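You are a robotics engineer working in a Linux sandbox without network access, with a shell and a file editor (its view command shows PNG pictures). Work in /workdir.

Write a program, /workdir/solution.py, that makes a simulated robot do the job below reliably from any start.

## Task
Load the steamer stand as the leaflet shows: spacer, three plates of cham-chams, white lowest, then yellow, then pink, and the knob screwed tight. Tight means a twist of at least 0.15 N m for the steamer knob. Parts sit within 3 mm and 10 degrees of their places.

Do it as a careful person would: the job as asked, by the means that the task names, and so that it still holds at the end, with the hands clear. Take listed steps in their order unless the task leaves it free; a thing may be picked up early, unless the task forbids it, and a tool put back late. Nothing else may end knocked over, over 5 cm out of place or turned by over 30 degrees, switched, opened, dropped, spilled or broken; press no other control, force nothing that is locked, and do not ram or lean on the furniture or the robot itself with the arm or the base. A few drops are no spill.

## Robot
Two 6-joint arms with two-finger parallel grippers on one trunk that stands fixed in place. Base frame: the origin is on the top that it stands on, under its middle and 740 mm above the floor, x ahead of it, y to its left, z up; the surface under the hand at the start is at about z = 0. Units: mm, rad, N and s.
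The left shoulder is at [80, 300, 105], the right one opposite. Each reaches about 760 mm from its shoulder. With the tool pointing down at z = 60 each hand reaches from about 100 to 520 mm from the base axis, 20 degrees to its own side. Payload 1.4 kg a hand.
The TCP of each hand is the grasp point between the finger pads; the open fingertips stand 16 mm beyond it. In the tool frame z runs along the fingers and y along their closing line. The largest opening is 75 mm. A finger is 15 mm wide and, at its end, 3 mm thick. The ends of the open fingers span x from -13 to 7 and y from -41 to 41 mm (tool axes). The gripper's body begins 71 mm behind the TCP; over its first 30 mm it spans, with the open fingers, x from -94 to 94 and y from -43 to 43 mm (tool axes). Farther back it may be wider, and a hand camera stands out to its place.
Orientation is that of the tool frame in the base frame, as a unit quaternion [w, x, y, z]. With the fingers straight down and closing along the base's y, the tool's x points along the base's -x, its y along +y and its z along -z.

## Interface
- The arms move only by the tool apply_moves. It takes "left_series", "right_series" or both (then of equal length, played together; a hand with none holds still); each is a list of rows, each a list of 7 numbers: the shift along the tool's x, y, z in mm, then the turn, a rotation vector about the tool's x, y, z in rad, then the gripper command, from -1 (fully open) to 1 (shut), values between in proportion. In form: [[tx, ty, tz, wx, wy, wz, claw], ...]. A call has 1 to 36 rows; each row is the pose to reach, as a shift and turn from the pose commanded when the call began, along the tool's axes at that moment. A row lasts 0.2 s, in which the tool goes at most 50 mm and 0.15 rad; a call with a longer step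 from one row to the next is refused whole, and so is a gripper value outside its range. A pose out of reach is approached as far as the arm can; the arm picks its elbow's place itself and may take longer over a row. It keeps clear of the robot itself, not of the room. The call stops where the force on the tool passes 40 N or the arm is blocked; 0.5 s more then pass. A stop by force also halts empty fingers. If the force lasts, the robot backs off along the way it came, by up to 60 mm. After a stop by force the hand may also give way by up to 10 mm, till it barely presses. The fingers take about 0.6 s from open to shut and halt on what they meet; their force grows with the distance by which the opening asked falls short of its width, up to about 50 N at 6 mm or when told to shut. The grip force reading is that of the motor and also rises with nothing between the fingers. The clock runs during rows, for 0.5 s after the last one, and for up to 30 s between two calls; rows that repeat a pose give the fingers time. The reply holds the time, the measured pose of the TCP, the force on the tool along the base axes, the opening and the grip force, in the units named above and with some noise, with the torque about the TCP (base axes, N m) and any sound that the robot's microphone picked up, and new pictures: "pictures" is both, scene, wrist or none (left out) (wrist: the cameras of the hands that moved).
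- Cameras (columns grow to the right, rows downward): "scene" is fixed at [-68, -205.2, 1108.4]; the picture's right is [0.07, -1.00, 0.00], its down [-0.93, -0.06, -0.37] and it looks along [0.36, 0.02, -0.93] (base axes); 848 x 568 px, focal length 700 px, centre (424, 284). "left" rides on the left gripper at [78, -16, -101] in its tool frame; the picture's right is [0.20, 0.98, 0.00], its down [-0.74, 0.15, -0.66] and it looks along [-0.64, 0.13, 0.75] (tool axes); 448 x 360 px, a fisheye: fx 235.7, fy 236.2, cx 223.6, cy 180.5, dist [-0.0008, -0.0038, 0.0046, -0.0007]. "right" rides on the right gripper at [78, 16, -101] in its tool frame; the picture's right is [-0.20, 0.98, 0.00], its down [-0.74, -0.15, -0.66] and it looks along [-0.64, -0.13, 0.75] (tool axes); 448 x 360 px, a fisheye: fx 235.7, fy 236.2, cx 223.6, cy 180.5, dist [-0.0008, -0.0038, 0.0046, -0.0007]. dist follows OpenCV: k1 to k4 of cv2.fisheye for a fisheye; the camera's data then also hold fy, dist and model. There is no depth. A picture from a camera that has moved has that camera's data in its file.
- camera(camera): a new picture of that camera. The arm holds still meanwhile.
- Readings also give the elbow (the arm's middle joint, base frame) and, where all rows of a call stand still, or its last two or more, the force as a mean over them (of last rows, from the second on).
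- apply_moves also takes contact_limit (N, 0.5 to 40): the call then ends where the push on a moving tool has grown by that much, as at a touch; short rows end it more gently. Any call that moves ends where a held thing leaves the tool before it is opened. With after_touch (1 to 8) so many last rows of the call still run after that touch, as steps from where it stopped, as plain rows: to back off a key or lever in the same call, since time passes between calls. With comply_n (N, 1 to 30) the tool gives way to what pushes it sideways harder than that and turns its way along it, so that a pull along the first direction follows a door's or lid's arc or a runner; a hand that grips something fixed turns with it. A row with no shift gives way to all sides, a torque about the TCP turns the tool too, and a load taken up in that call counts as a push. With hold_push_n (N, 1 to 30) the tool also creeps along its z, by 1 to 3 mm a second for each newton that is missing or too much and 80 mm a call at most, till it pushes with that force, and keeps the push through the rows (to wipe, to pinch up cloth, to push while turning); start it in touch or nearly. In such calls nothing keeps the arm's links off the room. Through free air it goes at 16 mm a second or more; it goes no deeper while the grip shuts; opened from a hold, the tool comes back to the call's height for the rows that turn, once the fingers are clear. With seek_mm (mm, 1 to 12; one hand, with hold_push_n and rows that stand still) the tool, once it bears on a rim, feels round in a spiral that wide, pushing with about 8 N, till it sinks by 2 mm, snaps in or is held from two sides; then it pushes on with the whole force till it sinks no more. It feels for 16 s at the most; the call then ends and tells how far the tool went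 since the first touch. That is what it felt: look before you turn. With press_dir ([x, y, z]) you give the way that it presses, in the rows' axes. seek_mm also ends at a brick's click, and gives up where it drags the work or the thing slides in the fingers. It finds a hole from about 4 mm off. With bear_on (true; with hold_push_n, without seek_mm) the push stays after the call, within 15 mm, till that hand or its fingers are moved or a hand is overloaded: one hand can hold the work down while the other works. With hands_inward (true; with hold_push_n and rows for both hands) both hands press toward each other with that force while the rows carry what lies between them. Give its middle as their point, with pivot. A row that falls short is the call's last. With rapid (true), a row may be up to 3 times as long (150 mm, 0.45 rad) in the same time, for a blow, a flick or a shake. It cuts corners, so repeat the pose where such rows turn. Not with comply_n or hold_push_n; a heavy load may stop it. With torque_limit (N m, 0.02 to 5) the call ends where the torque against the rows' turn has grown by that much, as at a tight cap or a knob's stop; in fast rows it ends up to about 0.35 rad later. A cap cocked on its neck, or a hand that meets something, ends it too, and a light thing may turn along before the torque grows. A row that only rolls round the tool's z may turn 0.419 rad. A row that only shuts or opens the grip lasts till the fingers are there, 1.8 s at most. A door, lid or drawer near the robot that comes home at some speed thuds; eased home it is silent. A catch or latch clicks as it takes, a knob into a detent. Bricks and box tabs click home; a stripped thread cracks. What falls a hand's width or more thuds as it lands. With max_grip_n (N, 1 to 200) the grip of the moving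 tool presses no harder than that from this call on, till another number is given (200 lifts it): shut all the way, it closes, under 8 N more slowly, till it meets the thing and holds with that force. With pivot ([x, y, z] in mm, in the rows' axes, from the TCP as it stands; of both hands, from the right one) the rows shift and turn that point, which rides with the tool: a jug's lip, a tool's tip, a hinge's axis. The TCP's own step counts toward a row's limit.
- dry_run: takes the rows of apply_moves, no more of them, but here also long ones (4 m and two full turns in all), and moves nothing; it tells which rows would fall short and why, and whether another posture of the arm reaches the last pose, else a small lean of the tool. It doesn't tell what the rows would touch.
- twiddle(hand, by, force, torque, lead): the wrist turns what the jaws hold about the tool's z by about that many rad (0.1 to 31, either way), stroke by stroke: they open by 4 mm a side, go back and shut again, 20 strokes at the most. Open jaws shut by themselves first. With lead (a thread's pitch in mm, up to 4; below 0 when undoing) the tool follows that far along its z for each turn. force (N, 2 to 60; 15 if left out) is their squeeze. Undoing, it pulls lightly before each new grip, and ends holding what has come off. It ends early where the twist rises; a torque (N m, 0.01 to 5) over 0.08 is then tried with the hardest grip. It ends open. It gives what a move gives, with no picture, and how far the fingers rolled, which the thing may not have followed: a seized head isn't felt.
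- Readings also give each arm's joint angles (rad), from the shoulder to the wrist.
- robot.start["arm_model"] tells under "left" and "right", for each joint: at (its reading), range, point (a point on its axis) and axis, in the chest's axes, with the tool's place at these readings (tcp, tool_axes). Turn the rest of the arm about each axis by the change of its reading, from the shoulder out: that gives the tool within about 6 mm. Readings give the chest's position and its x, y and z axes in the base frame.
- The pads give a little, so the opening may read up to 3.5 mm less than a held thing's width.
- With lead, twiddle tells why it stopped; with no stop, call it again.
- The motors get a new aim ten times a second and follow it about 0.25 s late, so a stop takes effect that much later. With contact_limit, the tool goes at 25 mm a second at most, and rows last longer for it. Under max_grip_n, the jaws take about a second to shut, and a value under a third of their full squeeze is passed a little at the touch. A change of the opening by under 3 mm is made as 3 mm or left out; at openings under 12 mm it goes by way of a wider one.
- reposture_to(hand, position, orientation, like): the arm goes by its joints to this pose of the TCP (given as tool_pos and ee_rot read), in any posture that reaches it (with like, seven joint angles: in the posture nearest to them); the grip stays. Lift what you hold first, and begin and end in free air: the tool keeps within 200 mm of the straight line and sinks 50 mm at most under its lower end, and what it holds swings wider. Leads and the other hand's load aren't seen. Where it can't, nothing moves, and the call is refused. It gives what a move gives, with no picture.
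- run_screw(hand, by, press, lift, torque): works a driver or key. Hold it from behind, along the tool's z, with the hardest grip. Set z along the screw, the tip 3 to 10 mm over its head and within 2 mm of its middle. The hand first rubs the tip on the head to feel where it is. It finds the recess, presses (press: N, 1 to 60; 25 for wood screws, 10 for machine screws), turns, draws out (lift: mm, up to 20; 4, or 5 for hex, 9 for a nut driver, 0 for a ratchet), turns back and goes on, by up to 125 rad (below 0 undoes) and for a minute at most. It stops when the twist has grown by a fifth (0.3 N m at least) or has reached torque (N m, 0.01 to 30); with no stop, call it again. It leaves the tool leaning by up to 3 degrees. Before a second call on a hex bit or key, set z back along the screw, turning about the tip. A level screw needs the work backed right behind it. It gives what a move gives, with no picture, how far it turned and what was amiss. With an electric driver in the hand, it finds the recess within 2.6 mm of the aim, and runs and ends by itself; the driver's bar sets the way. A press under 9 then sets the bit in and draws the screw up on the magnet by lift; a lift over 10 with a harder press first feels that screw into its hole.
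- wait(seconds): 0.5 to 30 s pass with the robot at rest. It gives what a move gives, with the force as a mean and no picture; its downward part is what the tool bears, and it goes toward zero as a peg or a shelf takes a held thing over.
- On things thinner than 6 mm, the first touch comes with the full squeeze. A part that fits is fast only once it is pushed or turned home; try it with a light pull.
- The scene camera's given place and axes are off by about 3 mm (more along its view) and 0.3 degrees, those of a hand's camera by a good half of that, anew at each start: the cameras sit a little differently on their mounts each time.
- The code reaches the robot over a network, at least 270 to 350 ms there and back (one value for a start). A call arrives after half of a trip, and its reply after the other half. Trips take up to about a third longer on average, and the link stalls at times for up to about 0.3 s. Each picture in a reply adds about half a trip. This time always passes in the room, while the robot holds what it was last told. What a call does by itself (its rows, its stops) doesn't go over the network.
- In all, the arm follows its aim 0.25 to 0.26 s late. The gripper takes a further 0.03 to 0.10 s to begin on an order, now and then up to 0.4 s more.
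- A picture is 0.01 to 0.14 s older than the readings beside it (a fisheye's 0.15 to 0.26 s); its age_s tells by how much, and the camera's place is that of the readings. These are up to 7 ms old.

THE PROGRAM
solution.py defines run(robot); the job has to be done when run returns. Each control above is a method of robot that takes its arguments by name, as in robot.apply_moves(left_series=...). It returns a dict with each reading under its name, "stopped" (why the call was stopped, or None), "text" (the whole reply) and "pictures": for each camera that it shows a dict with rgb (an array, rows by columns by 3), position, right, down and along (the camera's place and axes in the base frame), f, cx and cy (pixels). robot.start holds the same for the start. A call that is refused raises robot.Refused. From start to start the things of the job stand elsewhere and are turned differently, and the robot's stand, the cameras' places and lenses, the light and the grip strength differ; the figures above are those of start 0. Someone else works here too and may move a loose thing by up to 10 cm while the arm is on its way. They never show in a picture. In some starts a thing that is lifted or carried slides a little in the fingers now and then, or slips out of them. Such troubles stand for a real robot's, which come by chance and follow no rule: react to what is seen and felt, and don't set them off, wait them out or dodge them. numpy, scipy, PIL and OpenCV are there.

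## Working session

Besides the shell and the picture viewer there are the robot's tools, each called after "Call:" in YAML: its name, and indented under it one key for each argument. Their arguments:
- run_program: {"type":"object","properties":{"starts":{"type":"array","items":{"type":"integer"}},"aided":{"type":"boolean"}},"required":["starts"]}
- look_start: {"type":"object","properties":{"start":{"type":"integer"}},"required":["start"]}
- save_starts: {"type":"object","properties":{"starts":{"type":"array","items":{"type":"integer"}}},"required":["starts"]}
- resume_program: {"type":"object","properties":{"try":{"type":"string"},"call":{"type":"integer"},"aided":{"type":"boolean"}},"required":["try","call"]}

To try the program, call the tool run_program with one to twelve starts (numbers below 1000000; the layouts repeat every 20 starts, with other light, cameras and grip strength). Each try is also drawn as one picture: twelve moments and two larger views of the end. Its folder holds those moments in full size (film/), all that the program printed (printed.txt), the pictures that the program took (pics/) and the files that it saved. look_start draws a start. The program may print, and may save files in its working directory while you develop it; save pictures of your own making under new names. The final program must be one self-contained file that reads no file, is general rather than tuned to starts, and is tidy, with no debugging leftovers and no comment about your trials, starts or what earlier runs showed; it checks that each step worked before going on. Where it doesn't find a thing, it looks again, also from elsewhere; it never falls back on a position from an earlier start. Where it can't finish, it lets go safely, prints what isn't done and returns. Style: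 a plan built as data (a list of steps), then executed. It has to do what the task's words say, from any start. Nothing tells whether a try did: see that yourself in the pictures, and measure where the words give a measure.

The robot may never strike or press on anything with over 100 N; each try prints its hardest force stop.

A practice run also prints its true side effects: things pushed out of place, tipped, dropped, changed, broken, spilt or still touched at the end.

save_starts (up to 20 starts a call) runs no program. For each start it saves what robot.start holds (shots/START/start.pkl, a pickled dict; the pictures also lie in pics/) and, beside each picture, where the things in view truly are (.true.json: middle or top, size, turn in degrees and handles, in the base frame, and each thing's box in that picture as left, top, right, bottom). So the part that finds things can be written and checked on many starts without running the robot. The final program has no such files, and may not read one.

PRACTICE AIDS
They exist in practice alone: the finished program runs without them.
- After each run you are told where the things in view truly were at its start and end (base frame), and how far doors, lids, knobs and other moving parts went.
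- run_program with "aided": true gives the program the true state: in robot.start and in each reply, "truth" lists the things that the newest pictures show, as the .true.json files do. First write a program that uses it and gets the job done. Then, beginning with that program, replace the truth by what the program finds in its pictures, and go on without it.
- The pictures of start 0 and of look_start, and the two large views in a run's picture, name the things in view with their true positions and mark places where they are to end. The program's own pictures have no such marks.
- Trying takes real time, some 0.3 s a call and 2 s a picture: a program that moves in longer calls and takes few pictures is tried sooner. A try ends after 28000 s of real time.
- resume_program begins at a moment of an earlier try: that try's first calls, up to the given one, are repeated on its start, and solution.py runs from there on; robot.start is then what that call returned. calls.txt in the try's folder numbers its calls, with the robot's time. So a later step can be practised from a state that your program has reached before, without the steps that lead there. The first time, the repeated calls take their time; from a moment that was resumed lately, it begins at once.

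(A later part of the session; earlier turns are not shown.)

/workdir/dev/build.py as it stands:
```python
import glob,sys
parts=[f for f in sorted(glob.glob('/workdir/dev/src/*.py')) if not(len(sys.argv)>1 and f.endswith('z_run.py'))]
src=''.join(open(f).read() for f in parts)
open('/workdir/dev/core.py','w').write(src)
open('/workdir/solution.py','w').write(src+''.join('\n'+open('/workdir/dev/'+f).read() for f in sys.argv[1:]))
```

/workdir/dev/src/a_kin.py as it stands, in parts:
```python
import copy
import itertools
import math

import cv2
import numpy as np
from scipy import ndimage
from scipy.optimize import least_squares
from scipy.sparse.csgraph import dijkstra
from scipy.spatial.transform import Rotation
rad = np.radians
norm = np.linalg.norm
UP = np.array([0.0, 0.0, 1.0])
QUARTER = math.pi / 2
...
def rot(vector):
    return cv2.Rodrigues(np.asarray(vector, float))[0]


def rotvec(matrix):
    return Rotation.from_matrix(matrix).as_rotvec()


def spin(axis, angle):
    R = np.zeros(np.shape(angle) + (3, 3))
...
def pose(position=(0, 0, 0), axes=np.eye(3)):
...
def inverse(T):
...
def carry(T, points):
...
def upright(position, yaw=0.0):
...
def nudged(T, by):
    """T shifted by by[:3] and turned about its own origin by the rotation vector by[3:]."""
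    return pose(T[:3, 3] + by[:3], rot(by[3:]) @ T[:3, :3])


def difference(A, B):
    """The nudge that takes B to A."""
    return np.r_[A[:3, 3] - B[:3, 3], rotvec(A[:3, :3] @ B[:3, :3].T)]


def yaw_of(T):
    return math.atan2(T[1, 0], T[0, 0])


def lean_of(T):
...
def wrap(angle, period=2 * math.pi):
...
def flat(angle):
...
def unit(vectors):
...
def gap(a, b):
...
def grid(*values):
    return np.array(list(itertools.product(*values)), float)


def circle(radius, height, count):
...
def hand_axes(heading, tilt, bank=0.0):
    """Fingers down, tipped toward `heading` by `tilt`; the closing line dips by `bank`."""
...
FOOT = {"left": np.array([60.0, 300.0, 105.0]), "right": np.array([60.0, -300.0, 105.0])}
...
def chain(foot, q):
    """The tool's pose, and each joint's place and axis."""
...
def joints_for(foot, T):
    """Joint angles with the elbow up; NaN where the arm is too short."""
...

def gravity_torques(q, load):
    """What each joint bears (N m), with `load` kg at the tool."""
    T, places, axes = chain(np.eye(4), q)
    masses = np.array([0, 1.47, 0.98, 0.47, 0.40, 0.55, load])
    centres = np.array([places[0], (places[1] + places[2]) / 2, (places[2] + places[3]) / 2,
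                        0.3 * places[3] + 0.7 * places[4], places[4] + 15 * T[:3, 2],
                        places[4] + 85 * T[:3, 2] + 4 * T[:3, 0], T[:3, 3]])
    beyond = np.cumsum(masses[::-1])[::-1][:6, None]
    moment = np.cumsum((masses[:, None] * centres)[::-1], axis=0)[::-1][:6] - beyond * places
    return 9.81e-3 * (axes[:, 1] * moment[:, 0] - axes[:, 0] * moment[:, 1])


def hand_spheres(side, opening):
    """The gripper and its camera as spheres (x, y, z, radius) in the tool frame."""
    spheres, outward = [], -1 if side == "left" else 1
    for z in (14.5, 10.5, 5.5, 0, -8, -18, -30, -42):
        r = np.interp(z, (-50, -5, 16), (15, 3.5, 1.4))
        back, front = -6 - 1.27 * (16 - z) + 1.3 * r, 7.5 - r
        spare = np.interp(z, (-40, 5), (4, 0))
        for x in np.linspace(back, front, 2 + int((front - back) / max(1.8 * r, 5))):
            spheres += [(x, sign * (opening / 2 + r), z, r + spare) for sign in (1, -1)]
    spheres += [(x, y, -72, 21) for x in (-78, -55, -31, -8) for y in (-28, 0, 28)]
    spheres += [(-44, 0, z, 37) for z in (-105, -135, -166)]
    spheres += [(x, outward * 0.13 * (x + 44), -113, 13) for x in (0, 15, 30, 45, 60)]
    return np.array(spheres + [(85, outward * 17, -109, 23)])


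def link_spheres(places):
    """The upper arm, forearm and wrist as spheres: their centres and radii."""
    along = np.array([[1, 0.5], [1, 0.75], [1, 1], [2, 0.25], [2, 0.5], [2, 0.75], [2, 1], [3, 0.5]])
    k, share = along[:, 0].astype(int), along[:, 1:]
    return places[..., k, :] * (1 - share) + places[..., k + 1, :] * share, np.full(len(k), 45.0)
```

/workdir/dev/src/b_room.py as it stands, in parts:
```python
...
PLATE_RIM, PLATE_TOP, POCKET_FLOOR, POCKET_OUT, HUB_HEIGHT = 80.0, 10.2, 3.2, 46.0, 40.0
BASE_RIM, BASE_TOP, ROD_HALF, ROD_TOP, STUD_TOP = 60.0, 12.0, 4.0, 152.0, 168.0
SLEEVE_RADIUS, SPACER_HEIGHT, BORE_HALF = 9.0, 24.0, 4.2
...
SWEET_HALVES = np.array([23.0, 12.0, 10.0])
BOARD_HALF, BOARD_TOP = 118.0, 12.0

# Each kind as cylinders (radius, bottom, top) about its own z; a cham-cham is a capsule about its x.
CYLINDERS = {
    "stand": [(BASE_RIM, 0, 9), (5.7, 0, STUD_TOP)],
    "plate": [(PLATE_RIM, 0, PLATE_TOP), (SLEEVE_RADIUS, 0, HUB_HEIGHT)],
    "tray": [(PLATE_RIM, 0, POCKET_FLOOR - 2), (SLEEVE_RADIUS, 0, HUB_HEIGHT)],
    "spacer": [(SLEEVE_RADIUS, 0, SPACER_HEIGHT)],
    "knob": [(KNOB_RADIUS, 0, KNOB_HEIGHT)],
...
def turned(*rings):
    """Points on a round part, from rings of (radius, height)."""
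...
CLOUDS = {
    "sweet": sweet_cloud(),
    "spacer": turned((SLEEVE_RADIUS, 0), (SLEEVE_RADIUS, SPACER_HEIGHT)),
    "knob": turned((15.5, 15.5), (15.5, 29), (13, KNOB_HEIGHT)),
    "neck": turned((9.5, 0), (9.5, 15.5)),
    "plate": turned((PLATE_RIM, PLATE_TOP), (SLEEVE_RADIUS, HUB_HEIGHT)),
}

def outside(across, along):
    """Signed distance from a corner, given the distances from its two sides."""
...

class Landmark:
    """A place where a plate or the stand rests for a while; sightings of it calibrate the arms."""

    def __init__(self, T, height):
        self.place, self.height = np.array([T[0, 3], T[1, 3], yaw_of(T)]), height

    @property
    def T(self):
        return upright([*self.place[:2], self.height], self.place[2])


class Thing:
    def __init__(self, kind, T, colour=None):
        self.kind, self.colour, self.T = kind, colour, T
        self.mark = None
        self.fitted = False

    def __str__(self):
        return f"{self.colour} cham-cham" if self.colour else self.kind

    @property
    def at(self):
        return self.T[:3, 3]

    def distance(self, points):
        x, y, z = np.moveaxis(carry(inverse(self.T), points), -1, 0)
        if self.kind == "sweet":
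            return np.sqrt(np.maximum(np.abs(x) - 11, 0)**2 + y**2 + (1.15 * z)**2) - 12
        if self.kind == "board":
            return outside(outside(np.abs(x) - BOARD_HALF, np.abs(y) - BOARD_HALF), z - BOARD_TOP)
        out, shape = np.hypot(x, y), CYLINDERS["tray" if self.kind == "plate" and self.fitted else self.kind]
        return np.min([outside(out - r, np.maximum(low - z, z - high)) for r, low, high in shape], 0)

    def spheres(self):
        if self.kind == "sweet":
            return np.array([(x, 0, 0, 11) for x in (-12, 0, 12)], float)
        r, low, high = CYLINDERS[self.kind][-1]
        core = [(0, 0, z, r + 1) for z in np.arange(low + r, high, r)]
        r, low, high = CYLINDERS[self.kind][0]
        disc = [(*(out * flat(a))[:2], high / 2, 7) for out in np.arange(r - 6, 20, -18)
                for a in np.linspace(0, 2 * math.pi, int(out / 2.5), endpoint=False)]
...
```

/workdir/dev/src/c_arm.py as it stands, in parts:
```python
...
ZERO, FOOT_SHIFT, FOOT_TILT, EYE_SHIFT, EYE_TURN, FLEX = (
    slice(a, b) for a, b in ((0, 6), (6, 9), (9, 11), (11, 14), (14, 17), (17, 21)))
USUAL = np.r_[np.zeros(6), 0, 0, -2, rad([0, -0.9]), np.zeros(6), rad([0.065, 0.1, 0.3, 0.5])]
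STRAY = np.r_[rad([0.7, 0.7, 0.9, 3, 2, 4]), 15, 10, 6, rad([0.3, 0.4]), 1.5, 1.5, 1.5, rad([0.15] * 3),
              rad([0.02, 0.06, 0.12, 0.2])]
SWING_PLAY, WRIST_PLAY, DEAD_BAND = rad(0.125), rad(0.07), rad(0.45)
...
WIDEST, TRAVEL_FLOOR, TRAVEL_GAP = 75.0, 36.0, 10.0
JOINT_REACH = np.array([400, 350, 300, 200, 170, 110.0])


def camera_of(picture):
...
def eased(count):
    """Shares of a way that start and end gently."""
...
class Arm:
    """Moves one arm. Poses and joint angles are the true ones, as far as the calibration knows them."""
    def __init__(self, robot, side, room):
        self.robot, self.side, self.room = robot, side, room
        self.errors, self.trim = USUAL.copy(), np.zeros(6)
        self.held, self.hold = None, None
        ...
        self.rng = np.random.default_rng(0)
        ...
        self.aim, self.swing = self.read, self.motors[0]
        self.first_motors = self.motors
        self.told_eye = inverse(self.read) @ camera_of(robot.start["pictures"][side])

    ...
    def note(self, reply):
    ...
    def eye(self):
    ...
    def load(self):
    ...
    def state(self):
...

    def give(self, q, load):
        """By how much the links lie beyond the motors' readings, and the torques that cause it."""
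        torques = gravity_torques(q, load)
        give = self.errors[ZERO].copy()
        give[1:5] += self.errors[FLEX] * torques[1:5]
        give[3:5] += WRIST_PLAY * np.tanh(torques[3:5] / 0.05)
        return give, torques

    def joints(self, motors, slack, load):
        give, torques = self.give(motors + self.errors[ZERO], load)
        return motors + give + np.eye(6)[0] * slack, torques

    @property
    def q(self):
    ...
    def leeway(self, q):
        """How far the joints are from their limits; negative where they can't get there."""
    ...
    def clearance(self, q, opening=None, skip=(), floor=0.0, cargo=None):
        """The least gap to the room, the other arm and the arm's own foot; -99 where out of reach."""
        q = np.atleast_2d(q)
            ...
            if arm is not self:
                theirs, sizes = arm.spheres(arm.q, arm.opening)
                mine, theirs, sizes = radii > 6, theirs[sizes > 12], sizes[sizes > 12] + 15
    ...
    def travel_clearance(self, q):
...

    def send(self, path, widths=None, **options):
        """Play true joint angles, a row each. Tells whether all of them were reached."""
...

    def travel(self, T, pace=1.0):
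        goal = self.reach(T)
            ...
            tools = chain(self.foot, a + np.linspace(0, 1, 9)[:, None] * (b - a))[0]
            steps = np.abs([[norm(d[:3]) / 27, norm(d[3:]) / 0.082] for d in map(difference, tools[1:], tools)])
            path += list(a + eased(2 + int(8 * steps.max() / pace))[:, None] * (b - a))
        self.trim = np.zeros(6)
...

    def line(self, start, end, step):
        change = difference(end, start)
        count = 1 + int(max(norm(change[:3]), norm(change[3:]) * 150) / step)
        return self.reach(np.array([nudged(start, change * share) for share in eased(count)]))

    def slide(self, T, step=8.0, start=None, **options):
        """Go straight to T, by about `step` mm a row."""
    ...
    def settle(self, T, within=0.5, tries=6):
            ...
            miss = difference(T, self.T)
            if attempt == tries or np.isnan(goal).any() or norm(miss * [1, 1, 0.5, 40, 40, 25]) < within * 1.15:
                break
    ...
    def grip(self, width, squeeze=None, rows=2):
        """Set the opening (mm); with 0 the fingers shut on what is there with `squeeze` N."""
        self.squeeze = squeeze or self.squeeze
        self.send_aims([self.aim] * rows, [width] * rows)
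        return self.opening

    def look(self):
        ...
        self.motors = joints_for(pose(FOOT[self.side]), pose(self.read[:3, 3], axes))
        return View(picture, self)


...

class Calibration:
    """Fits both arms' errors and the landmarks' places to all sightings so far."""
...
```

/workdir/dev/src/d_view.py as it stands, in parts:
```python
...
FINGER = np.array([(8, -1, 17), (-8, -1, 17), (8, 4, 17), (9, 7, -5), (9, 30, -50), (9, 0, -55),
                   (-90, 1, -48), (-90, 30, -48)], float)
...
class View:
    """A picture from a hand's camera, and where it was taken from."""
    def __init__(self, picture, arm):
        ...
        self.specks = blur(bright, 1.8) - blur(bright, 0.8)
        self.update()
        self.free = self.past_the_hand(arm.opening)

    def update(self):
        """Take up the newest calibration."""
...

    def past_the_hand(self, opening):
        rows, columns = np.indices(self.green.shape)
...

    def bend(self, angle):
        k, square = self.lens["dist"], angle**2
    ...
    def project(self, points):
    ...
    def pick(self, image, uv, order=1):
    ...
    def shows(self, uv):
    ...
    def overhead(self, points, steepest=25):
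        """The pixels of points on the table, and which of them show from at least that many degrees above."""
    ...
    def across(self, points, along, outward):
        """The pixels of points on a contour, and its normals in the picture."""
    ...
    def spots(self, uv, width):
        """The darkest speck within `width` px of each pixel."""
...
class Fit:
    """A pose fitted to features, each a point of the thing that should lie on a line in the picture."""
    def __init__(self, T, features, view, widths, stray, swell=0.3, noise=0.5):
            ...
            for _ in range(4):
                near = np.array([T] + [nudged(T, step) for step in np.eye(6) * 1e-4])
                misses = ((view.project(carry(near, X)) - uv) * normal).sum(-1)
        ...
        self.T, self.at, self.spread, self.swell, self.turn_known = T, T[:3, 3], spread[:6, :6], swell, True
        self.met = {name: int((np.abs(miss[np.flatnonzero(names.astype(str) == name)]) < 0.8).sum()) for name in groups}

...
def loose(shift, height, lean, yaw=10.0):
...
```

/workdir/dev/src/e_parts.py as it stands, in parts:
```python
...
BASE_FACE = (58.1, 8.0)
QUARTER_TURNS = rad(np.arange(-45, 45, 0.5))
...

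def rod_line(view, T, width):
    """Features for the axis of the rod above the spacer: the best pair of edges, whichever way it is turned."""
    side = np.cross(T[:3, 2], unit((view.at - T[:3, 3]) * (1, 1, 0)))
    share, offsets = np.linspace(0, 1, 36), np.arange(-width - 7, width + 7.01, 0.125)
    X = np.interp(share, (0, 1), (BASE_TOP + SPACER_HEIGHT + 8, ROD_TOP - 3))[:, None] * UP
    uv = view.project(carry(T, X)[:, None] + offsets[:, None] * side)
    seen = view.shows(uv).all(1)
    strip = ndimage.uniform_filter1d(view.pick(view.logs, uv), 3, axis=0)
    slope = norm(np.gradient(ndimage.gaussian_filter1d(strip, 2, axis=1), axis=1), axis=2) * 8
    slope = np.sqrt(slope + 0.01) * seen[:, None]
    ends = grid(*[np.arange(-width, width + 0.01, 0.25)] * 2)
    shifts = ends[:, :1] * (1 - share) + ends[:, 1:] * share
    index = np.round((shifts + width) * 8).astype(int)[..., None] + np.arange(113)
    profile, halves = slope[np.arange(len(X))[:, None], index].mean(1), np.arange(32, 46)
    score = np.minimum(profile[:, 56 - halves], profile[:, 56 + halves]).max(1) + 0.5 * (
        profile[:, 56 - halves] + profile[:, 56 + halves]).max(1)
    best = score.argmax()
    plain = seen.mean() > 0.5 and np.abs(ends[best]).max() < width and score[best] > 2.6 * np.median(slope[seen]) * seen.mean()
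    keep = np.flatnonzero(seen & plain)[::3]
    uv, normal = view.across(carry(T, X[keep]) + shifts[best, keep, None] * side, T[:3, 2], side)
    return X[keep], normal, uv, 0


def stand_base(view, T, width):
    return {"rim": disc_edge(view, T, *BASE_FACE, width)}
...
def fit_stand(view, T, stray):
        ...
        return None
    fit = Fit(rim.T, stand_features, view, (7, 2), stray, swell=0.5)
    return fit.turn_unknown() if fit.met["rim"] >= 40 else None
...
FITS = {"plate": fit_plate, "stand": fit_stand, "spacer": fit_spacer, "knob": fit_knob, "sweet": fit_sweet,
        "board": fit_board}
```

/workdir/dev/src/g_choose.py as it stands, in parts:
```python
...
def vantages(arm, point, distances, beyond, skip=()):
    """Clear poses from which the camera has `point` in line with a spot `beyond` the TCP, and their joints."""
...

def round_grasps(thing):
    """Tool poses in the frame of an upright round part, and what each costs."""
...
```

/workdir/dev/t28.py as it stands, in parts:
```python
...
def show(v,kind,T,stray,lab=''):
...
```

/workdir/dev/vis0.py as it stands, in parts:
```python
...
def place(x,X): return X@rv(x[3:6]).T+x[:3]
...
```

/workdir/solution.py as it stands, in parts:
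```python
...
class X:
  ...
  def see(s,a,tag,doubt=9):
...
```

View /workdir/dev/v/a.png

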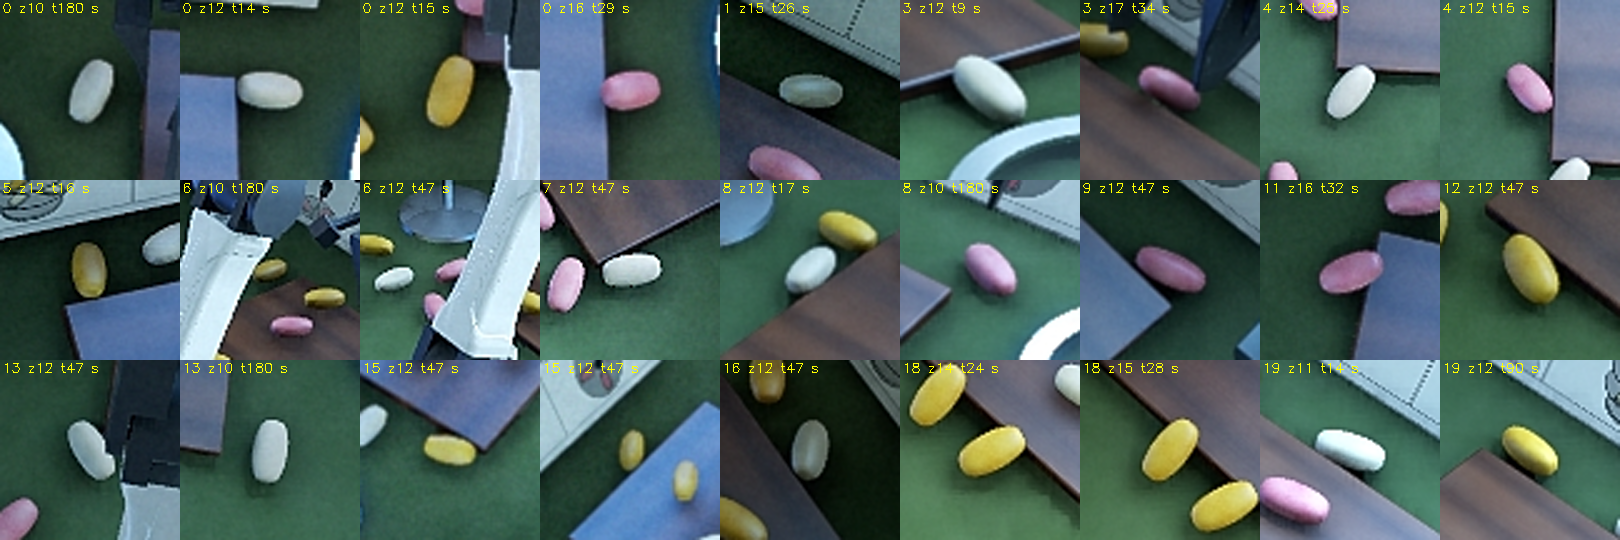

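```bash
cd /workdir/dev; rm -rf src_bak2; cp -r src src_bak2
python3 - <<'E'
import re
p='src/a_kin.py'; s=open(p).read()
s=s.replace("import itertools\n","").replace("from scipy.optimize import least_squares\n","").replace("import math\n","import math\nfrom collections import namedtuple\n")
s=s.replace("    return cv2.Rodrigues(np.asarray(vector, float))[0]","    return Rotation.from_rotvec(np.array(vector, float)).as_matrix()")
s=s.replace("    return pose(T[:3, 3] + by[:3], rot(by[3:]) @ T[:3, :3])","    return pose(T[..., :3, 3] + by[..., :3], rot(by[..., 3:]) @ T[..., :3, :3])")
s=s.replace("    return np.r_[A[:3, 3] - B[:3, 3], rotvec(A[:3, :3] @ B[:3, :3].T)]","    turn = A[..., :3, :3] @ np.swapaxes(B[..., :3, :3], -1, -2)\n    return np.concatenate([A[..., :3, 3] - B[..., :3, 3], Rotation.from_matrix(turn).as_rotvec()], -1)")
s=s.replace('''def rotvec(matrix):
    return Rotation.from_matrix(matrix).as_rotvec()


''','')
s=s.replace("    return math.atan2(T[1, 0], T[0, 0])","    return np.arctan2(T[..., 1, 0], T[..., 0, 0])")
s=s.replace("    return np.array(list(itertools.product(*values)), float)","    return np.stack(np.meshgrid(*values, indexing=\"ij\"), -1).reshape(-1, len(values)).astype(float)")
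a=s.index("def gravity_torques"); b=s.index("def hand_spheres")
s=s[:a]+'''def gravity_torques(q, load):
    """What each joint bears (N m), with `load` kg at the tool."""
    T, places, axes = chain(np.eye(4), q)
    p, x, z = np.moveaxis(places, -2, 0), T[..., :3, 0], T[..., :3, 2]
    weights = [(1, 1.47, (p[1] + p[2]) / 2), (2, 0.98, (p[2] + p[3]) / 2), (3, 0.47, 0.3 * p[3] + 0.7 * p[4]),
               (4, 0.40, p[4] + 15 * z), (5, 0.55, p[4] + 85 * z + 4 * x), (5, np.array(load)[..., None], T[..., :3, 3])]
    return sum(9.81 * mass * levers(centre, places, axes) * (np.arange(6) <= k) for k, mass, centre in weights)


def levers(point, places, axes):
    """The torque at each joint (N m) of one newton that pulls straight down at the point."""
    return np.cross(point[..., None, :] - places, axes)[..., 2] / 1000


'''+s[b:]
s=s.replace('''def link_spheres(places):
    """The upper arm, forearm and wrist as spheres: their centres and radii."""
    along = np.array([[1, 0.5], [1, 0.75], [1, 1], [2, 0.25], [2, 0.5], [2, 0.75], [2, 1], [3, 0.5]])
    k, share = along[:, 0].astype(int), along[:, 1:]
''','''def link_spheres(places, along=np.array([1.5, 1.75, 2, 2.25, 2.5, 2.75, 3, 3.5])):
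    """The upper arm, forearm and wrist as spheres: their centres and radii."""
    k, share = along.astype(int), along[:, None] % 1
''')
open(p,'w').write(s)

p='src/b_room.py'; s=open(p).read()
s=s[:s.index("class Landmark")]+'''class Landmark:
    """A place where something rests for a while; sightings of it also calibrate the arms."""

    def __init__(self, T, height=0.0, doubt=0.2):
        self.place, self.height, self.doubt = np.array([*T[:2, 3], height, yaw_of(T)]), height, doubt

    @property
    def T(self):
        return upright(self.place[:3], self.place[3])


class Thing:
    """It rests at its `mark`, or sits at its `seat` (a pose in the stand's frame), or is held."""

    def __init__(self, kind, T, colour=None):
        self.kind, self.colour, self.T = kind, colour, T
        self.mark = self.seat = None
        self.votes = np.zeros(len(ROLLS))

    def __str__(self):
        return f"{self.colour} cham-cham" if self.colour else self.kind

    @property
    def at(self):
        return self.T[:3, 3]

    @property
    def stacked(self):
        return self.seat is not None

    @property
    def roll(self):
        return ROLLS[self.votes.argmax()]

    def distance(self, points):
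        x, y, z = np.moveaxis(carry(inverse(self.T), points), -1, 0)
        if self.kind == "sweet":
            return np.sqrt(np.maximum(np.abs(x) - 11, 0)**2 + y**2 + (1.15 * z)**2) - 12
        if self.kind == "board":
            return outside(outside(np.abs(x) - BOARD_HALF, np.abs(y) - BOARD_HALF), z - BOARD_TOP)
        out = np.hypot(x, y)
        return np.min([outside(out - r, np.maximum(low - z, z - high)) for r, low, high in CYLINDERS[self.kind]], 0)

    def parts(self):
        """The convex clouds of points that make it up."""
        if self.kind == "sweet":
            return [carry(self.T, CLOUDS["sweet"][::5])]
        return [carry(self.T, turned((r, low), (r, high))) for r, low, high in CYLINDERS.get(self.kind, ())]

    def spheres(self):
        if self.kind == "sweet":
            return np.array([(x, 0, 0, 11) for x in (-12, 0, 12)], float)
        r, low, high = CYLINDERS[self.kind][-1]
        core = [(0, 0, z, r + 1) for z in np.arange(low + r, high, r)]
        r, low, high = CYLINDERS[self.kind][0]
        disc = [(*(out * flat(a))[:2], high / 2, 7) for out in np.arange(r - 6, 20, -18)
                for a in np.linspace(0, 2 * math.pi, int(out / 2.5), endpoint=False)]
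        return np.array(core + disc, float)


class Room:
    """What the arms must keep clear of: the things, the walls, low clutter and upright cards."""

    CELL, CLUTTER, FAR = 4.0, 50.0, 505.0
    SPOTS = grid(np.arange(-100, 800, CELL), np.arange(-900, 1000, CELL), [0]).reshape(225, 475, 3)

    def __init__(self):
        self.things, self.arms = [], []
        self.left_wall, self.back_wall = 420.0, 740.0
        by_a_foot = np.min([gap(self.SPOTS, foot) for foot in FOOT.values()], 0) < 130
        self.heights = np.where(by_a_foot, 0, STUD_TOP + 4)
        self.to_cards = self.FAR - self.SPOTS[..., 0]

    def all(self, kind, colour=None):
        return [t for t in self.things if t.kind == kind and colour in (None, t.colour)]

    def one(self, kind):
        return next(iter(self.all(kind)), None)

    def cells(self, points):
        index = np.round((points - self.SPOTS[0, 0]) / self.CELL).astype(int)
        return tuple(np.clip(index[..., k], 0, self.SPOTS.shape[k] - 1) for k in (0, 1))

    def clearance(self, points, radii, skip=(), floor=0.0):
        """The least gap between each set of spheres and the room. The cards lean back."""
        x, y, z = np.moveaxis(points, -1, 0)
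        ground = self.heights[self.cells(points)]
        cards = np.maximum(self.to_cards[self.cells(points - z[..., None] * (0.2, 0, 0))], z - 280)
        free = np.min([z - floor, self.left_wall - y, self.back_wall - x, np.hypot(x, y) - 55,
                       np.where(ground > 0, z - ground, 99), cards], 0)
        low, high = points.reshape(-1, 3).min(0), points.reshape(-1, 3).max(0)
        for thing in self.things:
            reach = 80 + {"board": 170, "stand": 170, "plate": 80}.get(thing.kind, 32)
            if thing not in skip and (thing.at > low - reach).all() and (thing.at < high + reach).all():
                free = np.minimum(free, thing.distance(points))
        return (free - radii).min(-1)
'''
s=s.replace('''    "tray": [(PLATE_RIM, 0, POCKET_FLOOR - 2), (SLEEVE_RADIUS, 0, HUB_HEIGHT)],\n''','')
s=s.replace('''    "plate": turned((PLATE_RIM, PLATE_TOP), (SLEEVE_RADIUS, HUB_HEIGHT)),\n''','')
s=s.replace("BOARD_HALF, BOARD_TOP = 118.0, 12.0\n","BOARD_HALF, BOARD_TOP = 118.0, 12.0\n\n# The ways a cham-cham can lie, as rolls about its length, and the height of its middle in each.\nROLLS, ROLL_HEIGHTS = rad([0, 47, -47, 90]), np.array([10.0, 11.7, 11.7, 12.0])\n")
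open(p,'w').write(s)

p='src/c_arm.py'; s=open(p).read()
s=s.replace('''JOINT_REACH = np.array([400, 350, 300, 200, 170, 110.0])''','''JOINT_REACH = np.array([400, 350, 300, 200, 170, 110.0])
STIFFNESS = np.array([80, 80, 80, 10, 10, 10.0])''')
s=s.replace('''        self.first_motors = self.motors
''','''        self.first_motors, self.parked = self.motors, False
        self.rest = pose(FOOT[side] + (230, 0, 130), hand_axes(0, rad(30)))
''')
a=s.index("    def give(self"); b=s.index("    @property\n    def q(self)")
s=s[:a]+'''    def give(self, q, load):
        """By how much the links lie beyond the motors' readings, and the torques that cause it."""
        torques = gravity_torques(q, load)
        give = np.zeros_like(q) + self.errors[ZERO]
        give[..., 1:5] += self.errors[FLEX] * torques[..., 1:5]
        give[..., 3:5] += WRIST_PLAY * np.tanh(torques[..., 3:5] / 0.05)
        return give, torques

    def joints(self, motors, slack, load):
        give, torques = self.give(motors + self.errors[ZERO], load)
        return motors + give + np.multiply.outer(slack, np.eye(6)[0]), torques

'''+s[b:]
s=s.replace("theirs, sizes = arm.spheres(arm.q, arm.opening)","theirs, sizes = arm.spheres(arm.reach(arm.rest), WIDEST)")
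s=s.replace("The least gap to the room, the other arm and the arm's own foot;","The least gap to the room, the arm's own foot and the other arm at rest;")
a=s.index("    def send(self"); b=s.index("    def travel(self")
s=s[:a]+'''    def send(self, path, push=0.0, **options):
        """Play true joint angles, a row each, pushing down with `push` N. Tells whether they were played out."""
        path = np.array(path)
        tools, places, axes = chain(self.foot, path)
        lead = levers(tools[:, :3, 3], places, axes) * np.reshape(push, (-1, 1)) / STIFFNESS
        motors = path - self.give(path, self.load)[0] + self.trim + lead
        return self.send_aims(chain(pose(FOOT[self.side]), motors)[0], **options)

    def send_aims(self, aims, **options):
        steps, last, self.parked = [], self.aim, False
        for aim in aims:
            step = difference(aim, last)
            count = 1 + int(max(norm(step[:3]) / 48, norm(step[3:]) / 0.145))
            steps += [nudged(last, step * (k + 1) / count) for k in range(count)]
            last = aim
        for first in range(0, len(steps), 36):
            part = np.array(steps[first:first + 36])
            claw = np.full(len(part), 1 - 2 * self.width / WIDEST)
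            rows = np.c_[difference(inverse(self.aim) @ part, np.eye(4)), claw].tolist()
            reply = self.robot.apply_moves(**{f"{self.side}_series": rows}, max_grip_n=self.squeeze, **options)
            self.note(reply)
            self.aim = part[-1]
            if reply["stopped"] or "out of reach" in reply["text"]:
                self.take_stock()
                return False
            for swing in joints_for(pose(FOOT[self.side]), part)[:, 0]:
                self.swing = np.clip(self.swing, swing - SWING_PLAY - DEAD_BAND, swing + SWING_PLAY + DEAD_BAND)
            self.swing = self.motors[0] + self.state[1]
        return True

    def take_stock(self):
        """After a move that was cut short, make the commanded pose the one where the hand is."""
        self.cut_short, self.aim, self.trim = self.reply, self.read, np.zeros(6)
        try:
            self.note(self.robot.reposture_to(hand=self.side, position=self.reply[f"{self.side}_tool_pos"],
                                              orientation=self.reply[f"{self.side}_ee_rot"]))
        except self.robot.Refused:
            pass
        self.swing = self.motors[0] + self.state[1]

'''+s[b:]
s=s.replace('''            steps = np.abs([[norm(d[:3]) / 27, norm(d[3:]) / 0.082] for d in map(difference, tools[1:], tools)])
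''','''            steps = norm(difference(tools[1:], tools[:-1]).reshape(-1, 2, 3), axis=2) / (27, 0.082)
''')
s=s.replace('''    def line(self, start''','''    def park(self):
        if not self.parked:
            self.travel(self.rest)
            self.parked = True

    def line(self, start''')
s=s.replace("return self.reach(np.array([nudged(start, change * share) for share in eased(count)]))","return self.reach(nudged(start, change * eased(count)[:, None]))")
s=s.replace("norm(miss * [1, 1, 0.5, 40, 40, 25]) < within * 1.15","norm(miss * [1, 1, 0.8, 30, 30, 20]) < within * 1.15")
s=s.replace('''        self.squeeze = squeeze or self.squeeze
        self.send_aims([self.aim] * rows, [width] * rows)
''','''        self.width, self.squeeze = width, squeeze or self.squeeze
        self.send_aims([self.aim] * rows)
''')
s=s.replace('''        return View(picture, self)
''','''        if self.held:
            self.held.T = self.T @ self.hold
        return View(picture, self)
''')
s=s[:s.index("class Calibration:")]+'''Sighting = namedtuple("Sighting", "arm state mark seen weight height period")


class Calibration:
    """Fits both arms' errors and the landmarks' places to all sightings so far."""

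    def __init__(self, arms):
        self.arms, self.sightings = arms, []

    def add(self, view, mark, T, spread, height, period):
        """`view` showed something at T, with that covariance, which sits `height` above the landmark."""
        spread = spread + np.diag(np.r_[0.3, 0.3, 0.3, rad([0.15, 0.15, 0.15])]**2)
        weight = np.linalg.cholesky(np.linalg.inv(spread)).T
        self.sightings.append(Sighting(view.arm, view.state, mark, inverse(view.T) @ T, weight, height, period))

    @staticmethod
    def slopes(arm, states, seen=None):
        """Where poses in the arm's camera (else its tool) lie, and how that changes with each error."""
        q, torques = arm.joints(*map(np.array, zip(*states)))
        tool, places, axes = chain(arm.foot, q)
        T = tool if seen is None else tool @ arm.eye @ seen

        def turning(about, points):
            moved = np.cross(about, T[:, None, :3, 3] - points)
            return np.swapaxes(np.concatenate(np.broadcast_arrays(moved, about), -1), 1, 2)

        J = np.zeros((len(q), 6, len(USUAL)))
        J[..., ZERO] = turning(axes, places)
        J[..., FLEX] = J[..., 1:5] * torques[:, None, 1:5]
        J[:, :3, FOOT_SHIFT] = np.eye(3)
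        J[..., FOOT_TILT] = turning(np.eye(3)[:2], places[:, :1])
        if seen is not None:
            J[:, :3, EYE_SHIFT] = tool[:, :3, :3]
            J[..., EYE_TURN] = turning(np.swapaxes(tool[:, :3, :3], 1, 2), (tool @ arm.eye)[:, None, :3, 3])
        return T, J

    def priors(self, arm):
        """Errors are near the usual, and small in the tool's place where the arm began."""
        T, J = self.slopes(arm, [(arm.first_motors, 0.0, 0.0)])
        off = T[0, :3, 3] - chain(pose(FOOT[arm.side]), arm.first_motors)[0][:3, 3]
        return np.r_[(arm.errors - USUAL) / STRAY, off / 2.5], np.vstack([np.diag(1 / STRAY), J[0, :3] / 2.5])

    def misses(self, arm, sightings, tolerance):
        """The weighted misses of an arm's sightings, and their slopes by its errors and the landmark's place."""
        _, states, marks, seen, weight, heights, periods = zip(*sightings)
        T, J = self.slopes(arm, states, np.array(seen))
        places = np.array([mark.place for mark in marks])
        yaws = yaw_of(T) - wrap(yaw_of(T) - places[:, 3], np.array(periods))
        miss = np.array(weight) @ difference(T, upright(places[:, :3] + np.outer(heights, UP), yaws))[..., None]
        trust = 1 / np.sqrt(1 + (norm(miss, axis=1, keepdims=True) / tolerance)**2)
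        J = np.concatenate([J, np.tile(-np.eye(6)[:, [0, 1, 2, 5]], (len(J), 1, 1))], -1)
        return trust * miss, trust * np.array(weight) @ J

    def solve(self, tolerances=(30, 4, 4)):
        n, marks = len(USUAL), list(dict.fromkeys(sighting.mark for sighting in self.sightings))
        column = {arm: np.arange(n) + n * k for k, arm in enumerate(self.arms)}
        column |= {mark: np.arange(4) + n * len(self.arms) + 4 * k for k, mark in enumerate(marks)}
        size = n * len(self.arms) + 4 * len(marks)
        for tolerance in tolerances:
            normal, pull = 1e-6 * np.eye(size), np.zeros(size)
            for mark in marks:
                k = column[mark][2]
                normal[k, k], pull[k] = mark.doubt**-2, (mark.height - mark.place[2]) / mark.doubt**2
            for arm in self.arms:
                miss, J = self.priors(arm)
                normal[np.ix_(column[arm], column[arm])] += J.T @ J
                pull[column[arm]] -= J.T @ miss
                if sightings := [sighting for sighting in self.sightings if sighting.arm is arm]:
                    miss, J = self.misses(arm, sightings, tolerance)
                    columns = np.array([np.r_[column[arm], column[sighting.mark]] for sighting in sightings])
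                    np.add.at(normal, (columns[:, :, None], columns[:, None]), np.swapaxes(J, 1, 2) @ J)
                    np.add.at(pull, columns, -(J * miss).sum(1))
            step = np.linalg.solve(normal, pull)
            for arm in self.arms:
                arm.errors += step[column[arm]]
            for mark in marks:
                mark.place += step[column[mark]]
'''
open(p,'w').write(s)

p='src/d_view.py'; s=open(p).read()
s=s.replace('''        self.update()
        self.free = self.past_the_hand(arm.opening)
''','''        self.seen = {}
        self.update()
        self.free = self.past_the_robot(arm.opening)
''')
a=s.index("    def past_the_hand"); b=s.index("    def bend(")
s=s[:a]+'''    def place(self, thing):
        """Where this picture showed the thing; None if it didn't."""
        return self.T @ self.seen[thing] if thing in self.seen else None

    def past_the_robot(self, opening):
        """A mask of the pixels in which no part of the robot stands."""
        rows, columns = np.indices(self.green.shape)
        free = (np.hypot(columns - self.lens["cx"], rows - self.lens["cy"]) < 245).astype("uint8")
        parts = [(FINGER + (0, opening / 2, 0)) * (1, sign, 1) for sign in (1, -1)]
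        parts.append(grid((-90, 9), (-opening / 2 - 32, opening / 2 + 32), (-46, -140)))
        share = np.linspace(0, 1, 8)[:, None, None, None]
        for part in parts:
            self.hide(free, carry(self.tool, (part[:, None] * share + part * (1 - share)).reshape(-1, 3)))
        for foot in (*FOOT.values(), np.zeros(3)):
            self.hide(free, turned((42, 0), (42, 70), (42, 140)) + foot * (1, 1, 0))
        return cv2.erode(free, np.ones((5, 5), "uint8"), borderValue=0)

    def hide(self, mask, points):
        ahead = unit(points - self.at) @ self.T[:3, 2] > 0.1
        if ahead.sum() > 2:
            cv2.fillConvexPoly(mask, cv2.convexHull(np.round(self.project(points[ahead])).astype("int32")), 0)

    def without(self, things, before=None):
        """The same view with the things masked out, or only those parts that may hide the point `before`."""
        view = copy.copy(self)
        view.free = self.free.copy()
        for part in (part for thing in things for part in thing.parts()):
            middle = part.mean(0)
            if before is None or part[:, 2].min() > before[2] or (
                    part[:, 2].max() > before[2] and norm(middle - self.at) < norm(before - self.at)):
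                self.hide(view.free, part + 1.5 * unit(part - middle))
        return view

'''+s[b:]
s=s.replace("near = np.array([T] + [nudged(T, step) for step in np.eye(6) * 1e-4])","near = nudged(T, np.eye(7, 6, -1) * 1e-4)")
s=s.replace('''        self.met = {name''','''        self.score = np.exp(-2 * miss**2).sum() - swell**2 * firmness[6, 6]
        self.met = {name''')
open(p,'w').write(s)

p='src/e_parts.py'; s=open(p).read()
a=s.index("def rod_line"); b=s.index("def stand_base")
s=s[:a]+'''def rod_line(view, T, width):
    """Features for the rod's axis above the spacer: where three of its edges show best, however it is turned."""
    side = np.cross(T[:3, 2], unit((view.at - T[:3, 3]) * (1, 1, 0)))
    share, offsets = np.linspace(0, 1, 36), np.arange(-width - 7, width + 7.01, 0.125)
    X = np.interp(share, (0, 1), (BASE_TOP + SPACER_HEIGHT + 8, ROD_TOP - 3))[:, None] * UP
    uv = view.project(carry(T, X)[:, None] + offsets[:, None] * side)
    seen = view.shows(uv).all(1)
    strip = ndimage.uniform_filter1d(view.pick(view.logs, uv), 3, axis=0)
    slope = norm(np.gradient(ndimage.gaussian_filter1d(strip, 2, axis=1), axis=1), axis=2) * 8
    slope = np.sqrt(slope + 0.01) * seen[:, None]
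    ends = grid(*[np.arange(-width, width + 0.01, 0.25)] * 2)
    shifts = ends[:, :1] * (1 - share) + ends[:, 1:] * share
    index = np.round((shifts + width) * 8).astype(int)[..., None] + np.arange(113)
    profile = slope[np.arange(len(X))[:, None], index].mean(1)
    corners = np.round(56 + 44 * np.sin(QUARTER_TURNS[::4, None] + (-QUARTER, 0, QUARTER))).astype(int)
    apart = np.minimum(np.abs(corners[:, 1:2] - corners[:, ::2]).min(1) / 16, 1)
    left, middle, right = np.moveaxis(profile[:, corners], -1, 0)
    best = (left + right + 0.7 * apart * (middle - np.median(profile[:, 32:81], axis=1)[:, None])).max(1).argmax()
    keep = np.flatnonzero(seen & (seen.mean() > 0.5) & (np.abs(ends[best]).max() < width))[::3]
    uv, normal = view.across(carry(T, X[keep]) + shifts[best, keep, None] * side, T[:3, 2], side)
    return X[keep], normal, uv, 0


'''+s[b:]
s=s.replace("fit = Fit(rim.T, stand_features, view, (7, 2), stray, swell=0.5)","fit = Fit(rim.T, stand_features, view, (5, 2), stray, swell=0.5)")
open(p,'w').write(s)
E
cat > src/f_find.py <<'E'


# ---------------------------------------------------------------- finding things and keeping track of them

COLOURS = ("white", "yellow", "pink")
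WANTED = {("stand", None): 1, ("plate", None): 3, ("spacer", None): 1, ("knob", None): 1} | {
    ("sweet", colour): 4 for colour in COLOURS}
DISCS = {"plate": (PLATE_RIM, PLATE_TOP), "stand": BASE_FACE}


def table_share(view):
    return np.clip((view.green - 0.10) / 0.12, 0, 1)


def disc(radius):
    n = int(radius)
    return (np.hypot(*np.mgrid[-n:n + 1, -n:n + 1]) <= radius).astype("uint8")


class TopView:
    """A picture redrawn on a level at some height."""

    CELL = 3.0

    def __init__(self, view, height):
        steps = np.arange(-450, 451, self.CELL)
        self.view, self.spots = view, grid(steps, steps, [height]).reshape(len(steps), -1, 3) + view.at * (1, 1, 0)
        self.uv, seen = view.overhead(self.spots, 28)
        self.seen = seen.astype("float32")

    def mean(self, image, inner, outer):
        """Round each spot, the image's mean between two radii, and the share of that ring which shows."""
        ring = disc(outer / self.CELL).astype("float32")
        ring *= np.hypot(*(np.indices(ring.shape) - len(ring) // 2)) >= inner / self.CELL
        total, shown = (cv2.filter2D(layer, -1, ring / ring.sum(), borderType=cv2.BORDER_CONSTANT)
                        for layer in (self.view.pick(image, self.uv) * self.seen, self.seen))
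        return total / np.maximum(shown, 1e-3), shown

    def blobs(self, image, inner, ring, shown, least):
        """Spots round which the image is higher within `inner` than on the ring, the plainest first."""
        (within, shown_within), (around, shown_around) = self.mean(image, 0, inner), self.mean(image, *ring)
        score = (within - around) * (shown_within > shown) * (shown_around > 0.7 * shown)
        peaks = (score > least) & (score == ndimage.maximum_filter(score, int(2 * ring[0] / self.CELL)))
        return self.spots[peaks][np.argsort(-score[peaks])]


class Eyes:
    """Keeps the room up to date with what the hands' cameras show."""

    def __init__(self, room):
        self.room, self.calibration = room, Calibration(room.arms)
        self.practice = dict.fromkeys(room.arms, 0)

    def doubt(self, arm):
        """How far from its known place a thing may show in this arm's pictures."""
        return 8 + 40 / (1 + self.practice[arm])**1.5

    def missing(self, *kinds):
        return [wanted for wanted, count in WANTED.items()
                if len(self.room.all(*wanted)) < count and wanted[0] in (kinds or FITS)]

    def look(self, arm):
        view = arm.look()
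        self.study(view)
        return view

    def study(self, view):
        self.follow(view)
        if self.missing(*DISCS):
            self.discover_discs(view)
        self.push_wall(view)

    def refresh(self, view):
        self.calibration.solve()
        view.update()
        for thing in self.room.things:
            if thing.mark:
                thing.T = thing.mark.T
        for thing in self.room.things:
            if thing.stacked:
                thing.T = self.room.one("stand").T @ thing.seat

    def follow(self, view):
        """Measure anew the things that the picture should show."""
        for thing in [t for t in self.room.things if t.kind in DISCS and t.mark]:
            clear = view.without([t for t in self.room.things if t is not thing], thing.at + 8 * UP)
            rim = carry(thing.T, circle(*DISCS[thing.kind], 40)[0])
            if norm(view.at - thing.at) < 460 and clear.overhead(rim)[1].mean() > 0.5:
                doubt = self.doubt(view.arm) + 20 * (len(self.sightings_of(thing)) < 2)
                if fit := FITS[thing.kind](clear, thing.T, loose(doubt, doubt, doubt / 400 + 0.02)):
                    self.record(view, thing, fit)
        self.refresh(view)

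    def sightings_of(self, thing):
        return [sighting for sighting in self.calibration.sightings if sighting.mark is thing.mark]

    def record(self, view, thing, fit):
        view.seen[thing] = inverse(view.T) @ fit.T
        self.calibration.add(view, thing.mark, fit.T, fit.spread, 0.0, QUARTER)
        self.practice[view.arm] += 1

    def discover_discs(self, view):
        top = TopView(view.without(self.room.things), 9)
        for kind, _ in self.missing(*DISCS):
            radius, doubt = DISCS[kind][0], self.doubt(view.arm)
            for spot in top.blobs(1 - table_share(view), radius - 7, (radius + 8, radius + 18), 0.55, 0.6)[:4]:
                fit = FITS[kind](view, upright(spot * (1, 1, 0)), loose(doubt, doubt, doubt / 400 + 0.02))
                if (fit and fit.met["rim"] >= 55 and abs(fit.at[2]) < 8 + doubt * 0.6 and lean_of(fit.T) < 0.05 + doubt / 300
                        and all(gap(fit.at, t.at) > 110 for t in self.room.things if t.kind in DISCS)):
                    thing = Thing(kind, fit.T)
                    thing.mark = Landmark(fit.T)
                    self.room.things.append(thing)
                    self.record(view, thing, fit)
        self.refresh(view)

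    def push_wall(self, view):
        """The wall on the left stands beyond the farthest bare table that has been seen."""
        top = TopView(view, 0)
        share, shown = top.mean(table_share(view), 0, 20)
        bare = top.spots[(share > 0.9) & (shown > 0.9), 1]
        self.room.left_wall = max(self.room.left_wall, bare.max(initial=0) - 2 * self.doubt(view.arm))
E
python3 - <<'E'
p='/workdir/dev/src/g_choose.py'; s=open(p).read()
s=s.replace('''def round_grasps(''','''def lookouts(arm):
    """Clear poses all over the arm's side of the table, and their joints."""
    swing, out, heading, tilt, height = grid(rad(np.arange(-100, 101, 20)), (190, 270, 350, 420),
                                             rad([-90, -45, 0, 45, 90]), rad([8, 20, 32]), (150, 205)).T
    T = pose(FOOT[arm.side] * (1, 1, 0) + out[:, None] * flat(swing) + np.outer(height, UP),
             hand_axes(swing + heading, tilt))
    q = arm.reach(T)
    good = (arm.leeway(q) > 0.02) & (arm.travel_clearance(q) > TRAVEL_GAP + 5)
    return T[good], q[good]


def coverage(arm, T, spots):
    """How well the camera shows each spot on the table, from 0 to 1, with the tool at T."""
    rays = carry(inverse(T), spots) - arm.eye[:3, 3]
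    distance, height = norm(rays, axis=-1), (T @ arm.eye)[..., 2, 3:]
    ahead, aside = np.arctan2(-rays[..., 0], rays[..., 2]), np.abs(rays[..., 1]) / distance
    return np.clip((480 - distance) / 120, 0, 1) * (ahead > 0.03) * (ahead < 0.66) * (aside < 0.66) * (
        height > 0.55 * distance)


def round_grasps(''')
open(p,'w').write(s)
E
cat > src/h_survey.py <<'E'


# ---------------------------------------------------------------- looking round

class Scout:
    """Takes the hands' cameras to where there is something to see."""

    SPOTS = grid(np.arange(50, 640, 25), np.arange(-750, 900, 25), [0])

    def __init__(self, room, eyes):
        self.room, self.eyes = room, eyes

    def use(self, arm):
        for other in self.room.arms:
            if other is not arm:
                other.park()

    def look_from(self, arm, T):
        self.use(arm)
        if not arm.held and arm.width < WIDEST and arm.travel_clearance(arm.q) > 30:
            arm.grip(WIDEST)
        arm.travel(T)
        return self.eyes.look(arm)

    def sweep(self, arms, interest, done, laps):
        """Look from one place after another, each the best for the spots not yet seen, until done()."""
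        visited, views = [], []
        for _ in range(laps):
            unseen = interest * (np.min([gap(self.SPOTS, FOOT[arm.side]) for arm in arms], 0) < 660)
            while not done():
                offers = []
                for arm in arms:
                    T, q = lookouts(arm)
                    gain = coverage(arm, T, self.SPOTS) @ (unseen * (self.SPOTS[:, 1] < self.room.left_wall + 300))
                    for earlier in visited:
                        gain *= norm(difference(T, earlier) * (1, 1, 1, 100, 100, 100), axis=1) > 75
                    worth = gain * (gain > 5) / (900 + norm((q - arm.q) * JOINT_REACH, axis=1) + 1200 * arm.parked)
                    offers += [(worth.max(), arm, T[worth.argmax()])] if worth.any() else []
                if not offers:
                    break
                _, arm, T = max(offers, key=lambda offer: offer[0])
                visited.append(T)
                try:
                    views.append(self.look_from(arm, T))
                    unseen = unseen * (1 - coverage(arm, T, self.SPOTS))
                except Setback:
                    continue
        return views

    def tour(self, arm, point, count, distances=(200, 250, 300), skip=(), steepest=0.6):
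        """Look at a point from as many directions, as different as the arm can make them."""
        T, q, sight = vantages(arm, point, distances, 60, skip)
        steep = sight[:, 2] < -steepest
        T, q, sight, views = T[steep], q[steep], sight[steep], []
        novelty, far = np.full(len(T), 9.0), norm((T @ arm.eye)[:, :3, 3] - point, axis=1)
        for _ in range(min(count, len(T))):
            k = (novelty - far / 600 - norm((q - arm.q) * JOINT_REACH, axis=1) / 4000).argmax()
            novelty = np.minimum(novelty, norm(sight - sight[k], axis=1) + 0.15 * norm(q - q[k], axis=1))
            views.append(self.look_from(arm, T[k]))
        return views
E
cat > dbg.py <<'E'
import pickle,time
np.set_printoptions(suppress=True,precision=2,linewidth=200)
VIEWS=[]; TAG=['']
def keep(v,tag,**kw):
    a=v.arm; VIEWS.append(dict(tag=tag,pic=v.lens,side=a.side,state=v.state,opening=a.opening,errors=a.errors.copy(),told_eye=a.told_eye,truth=a.reply.get('truth'),first=a.first_motors,time=a.reply['time'],
        held=a.held and (a.held.kind,a.held.colour,a.hold),things=[(t.kind,t.colour,t.T.copy(),t.seat) for t in a.room.things],**kw)); return v
_look=Arm.look
def _keeping(self):
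    import sys; f=sys._getframe(1); names=[]
    while f and len(names)<2:
        if f.f_code.co_name not in ('look','look_from','tour','sweep','<lambda>','<listcomp>'): names.append(f.f_code.co_name)
        f=f.f_back
    return keep(_look(self),TAG[0] or '/'.join(names))
Arm.look=_keeping
def dump(): pickle.dump(VIEWS,open('views.pkl','wb'))
def extra(r): return [x for x in r['text'].split('\n') if not x.startswith(('left_','right_','chest','time','left joints','right joints','truth','pictures'))]
def say(a,tag,T=None):
    r=a.reply; print('%-10s'%tag,'t%.0f'%r['time'],'at',a.T[:3,3],'' if T is None else difference(a.T,T)*[1,1,1,57,57,57],'F',r.get(a.side+'_mean force',r[a.side+'_wrist_force']),'Tz',r[a.side+'_ft_torque'][2],'op',a.opening,r[a.side+'_gripper_force'],*extra(r))
KIND={'steamer stand':('stand',84),'spacer sleeve':('spacer',12),'steamer plate':('plate',20),'steamer knob':('knob',16)}
def from_truth(t):
    k,h=KIND.get(t['name'],('sweet',0)); return Thing(k,upright(np.array(t['centre'])-h*UP,rad(t['yaw'])),t['name'].split()[0] if k=='sweet' else None)
def truth(a,name,near=None):
    return [(t['centre'],t['yaw'],t.get('tilt')) for t in a.reply.get('truth',[]) if name in t['name'] and (near is None or gap(t['centre'],near)<70)]
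E
cat > s1.py <<'E'
def run(robot):
  try:
    room=Room(); room.arms=[Arm(robot,side,room) for side in FOOT]; eyes=Eyes(room); sc=Scout(room,eyes)
    for arm in room.arms: arm.slide(pose([*arm.T[:2,3],215],hand_axes(0,rad(30))),15)
    TAG[0]='discs'; sc.sweep(room.arms,np.ones(len(sc.SPOTS)),lambda:not eyes.missing(*DISCS),2)
    print('discs',len(VIEWS),[(t.kind,t.at.round()) for t in room.things],room.left_wall)
    stand=room.one('stand')
    if not stand: return
    room.heights=np.minimum(room.heights,room.CLUTTER); TAG[0]='tour'
    for arm in room.arms:
        for t in sorted(room.things,key=lambda t:gap(t.at,FOOT[arm.side]))[:2]: sc.tour(arm,t.at,2,skip=[t])
    print('tour',len(VIEWS),[(t.kind,t.at.round()) for t in room.things],room.left_wall,list(eyes.practice.values()))
    TAG[0]='chart'; sc.sweep([a for a in room.arms if eyes.practice[a]>=2],1.*(gap(sc.SPOTS,stand.at)<520)*(sc.SPOTS[:,1]<stand.at[1]+250),lambda:False,1)
    print('chart',len(VIEWS),room.left_wall,list(eyes.practice.values()),time.process_time())
  finally: dump()
E
cat > fake.py <<'E'
# a kinematic stand-in for the robot, to catch coding errors offline (pictures are the start pictures)
import pickle,sys
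exec(open('/workdir/solution.py').read())
class Fake:
    class Refused(Exception): pass
    def __init__(s,n):
        s.start=pickle.load(open('/workdir/shots/%d/start.pkl'%n,'rb')); s.r=dict(s.start); s.n=0; s.T={}; s.eye={}
        for side in FOOT:
            w,x,y,z=s.r[side+'_ee_rot']; s.T[side]=pose(s.r[side+'_tool_pos'],Rotation.from_quat([x,y,z,w]).as_matrix()); s.eye[side]=inverse(s.T[side])@camera_of(s.start['pictures'][side])
    def apply_moves(s,**k):
        s.n+=1; r=s.r=dict(s.r,stopped=None,text='',pictures={})
        for side in FOOT:
            if side+'_series' in k:
                row=np.array(k[side+'_series'][-1]); T=s.T[side]=s.T[side]@pose(row[:3],rot(row[3:6])); x,y,z,w=Rotation.from_matrix(T[:3,:3]).as_quat()
                r[side+'_tool_pos']=T[:3,3].tolist(); r[side+'_ee_rot']=[w,x,y,z]; r[side+'_opening']=(1-row[6])*37.5; C=T@s.eye[side]
                r['pictures'][side]=dict(s.start['pictures'][side],position=C[:3,3],right=C[:3,0],down=C[:3,1],along=C[:3,2])
        return r
if __name__=='__main__':
    import os; os.chdir('/tmp'); f=Fake(int(sys.argv[1])); run(f); print(f.n,'calls')
E
python3 build.py dbg.py s1.py; time python3 fake.py 5
```

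```text
discs 57 [('plate', array([126., 744.,   0.])), ('plate', array([-176.,  684.,    0.])), ('plate', array([-84., 695.,   0.]))] 1040.621882683025
130 calls
real	0m21.898s
user	0m20.456s
sys	0m1.492s
```

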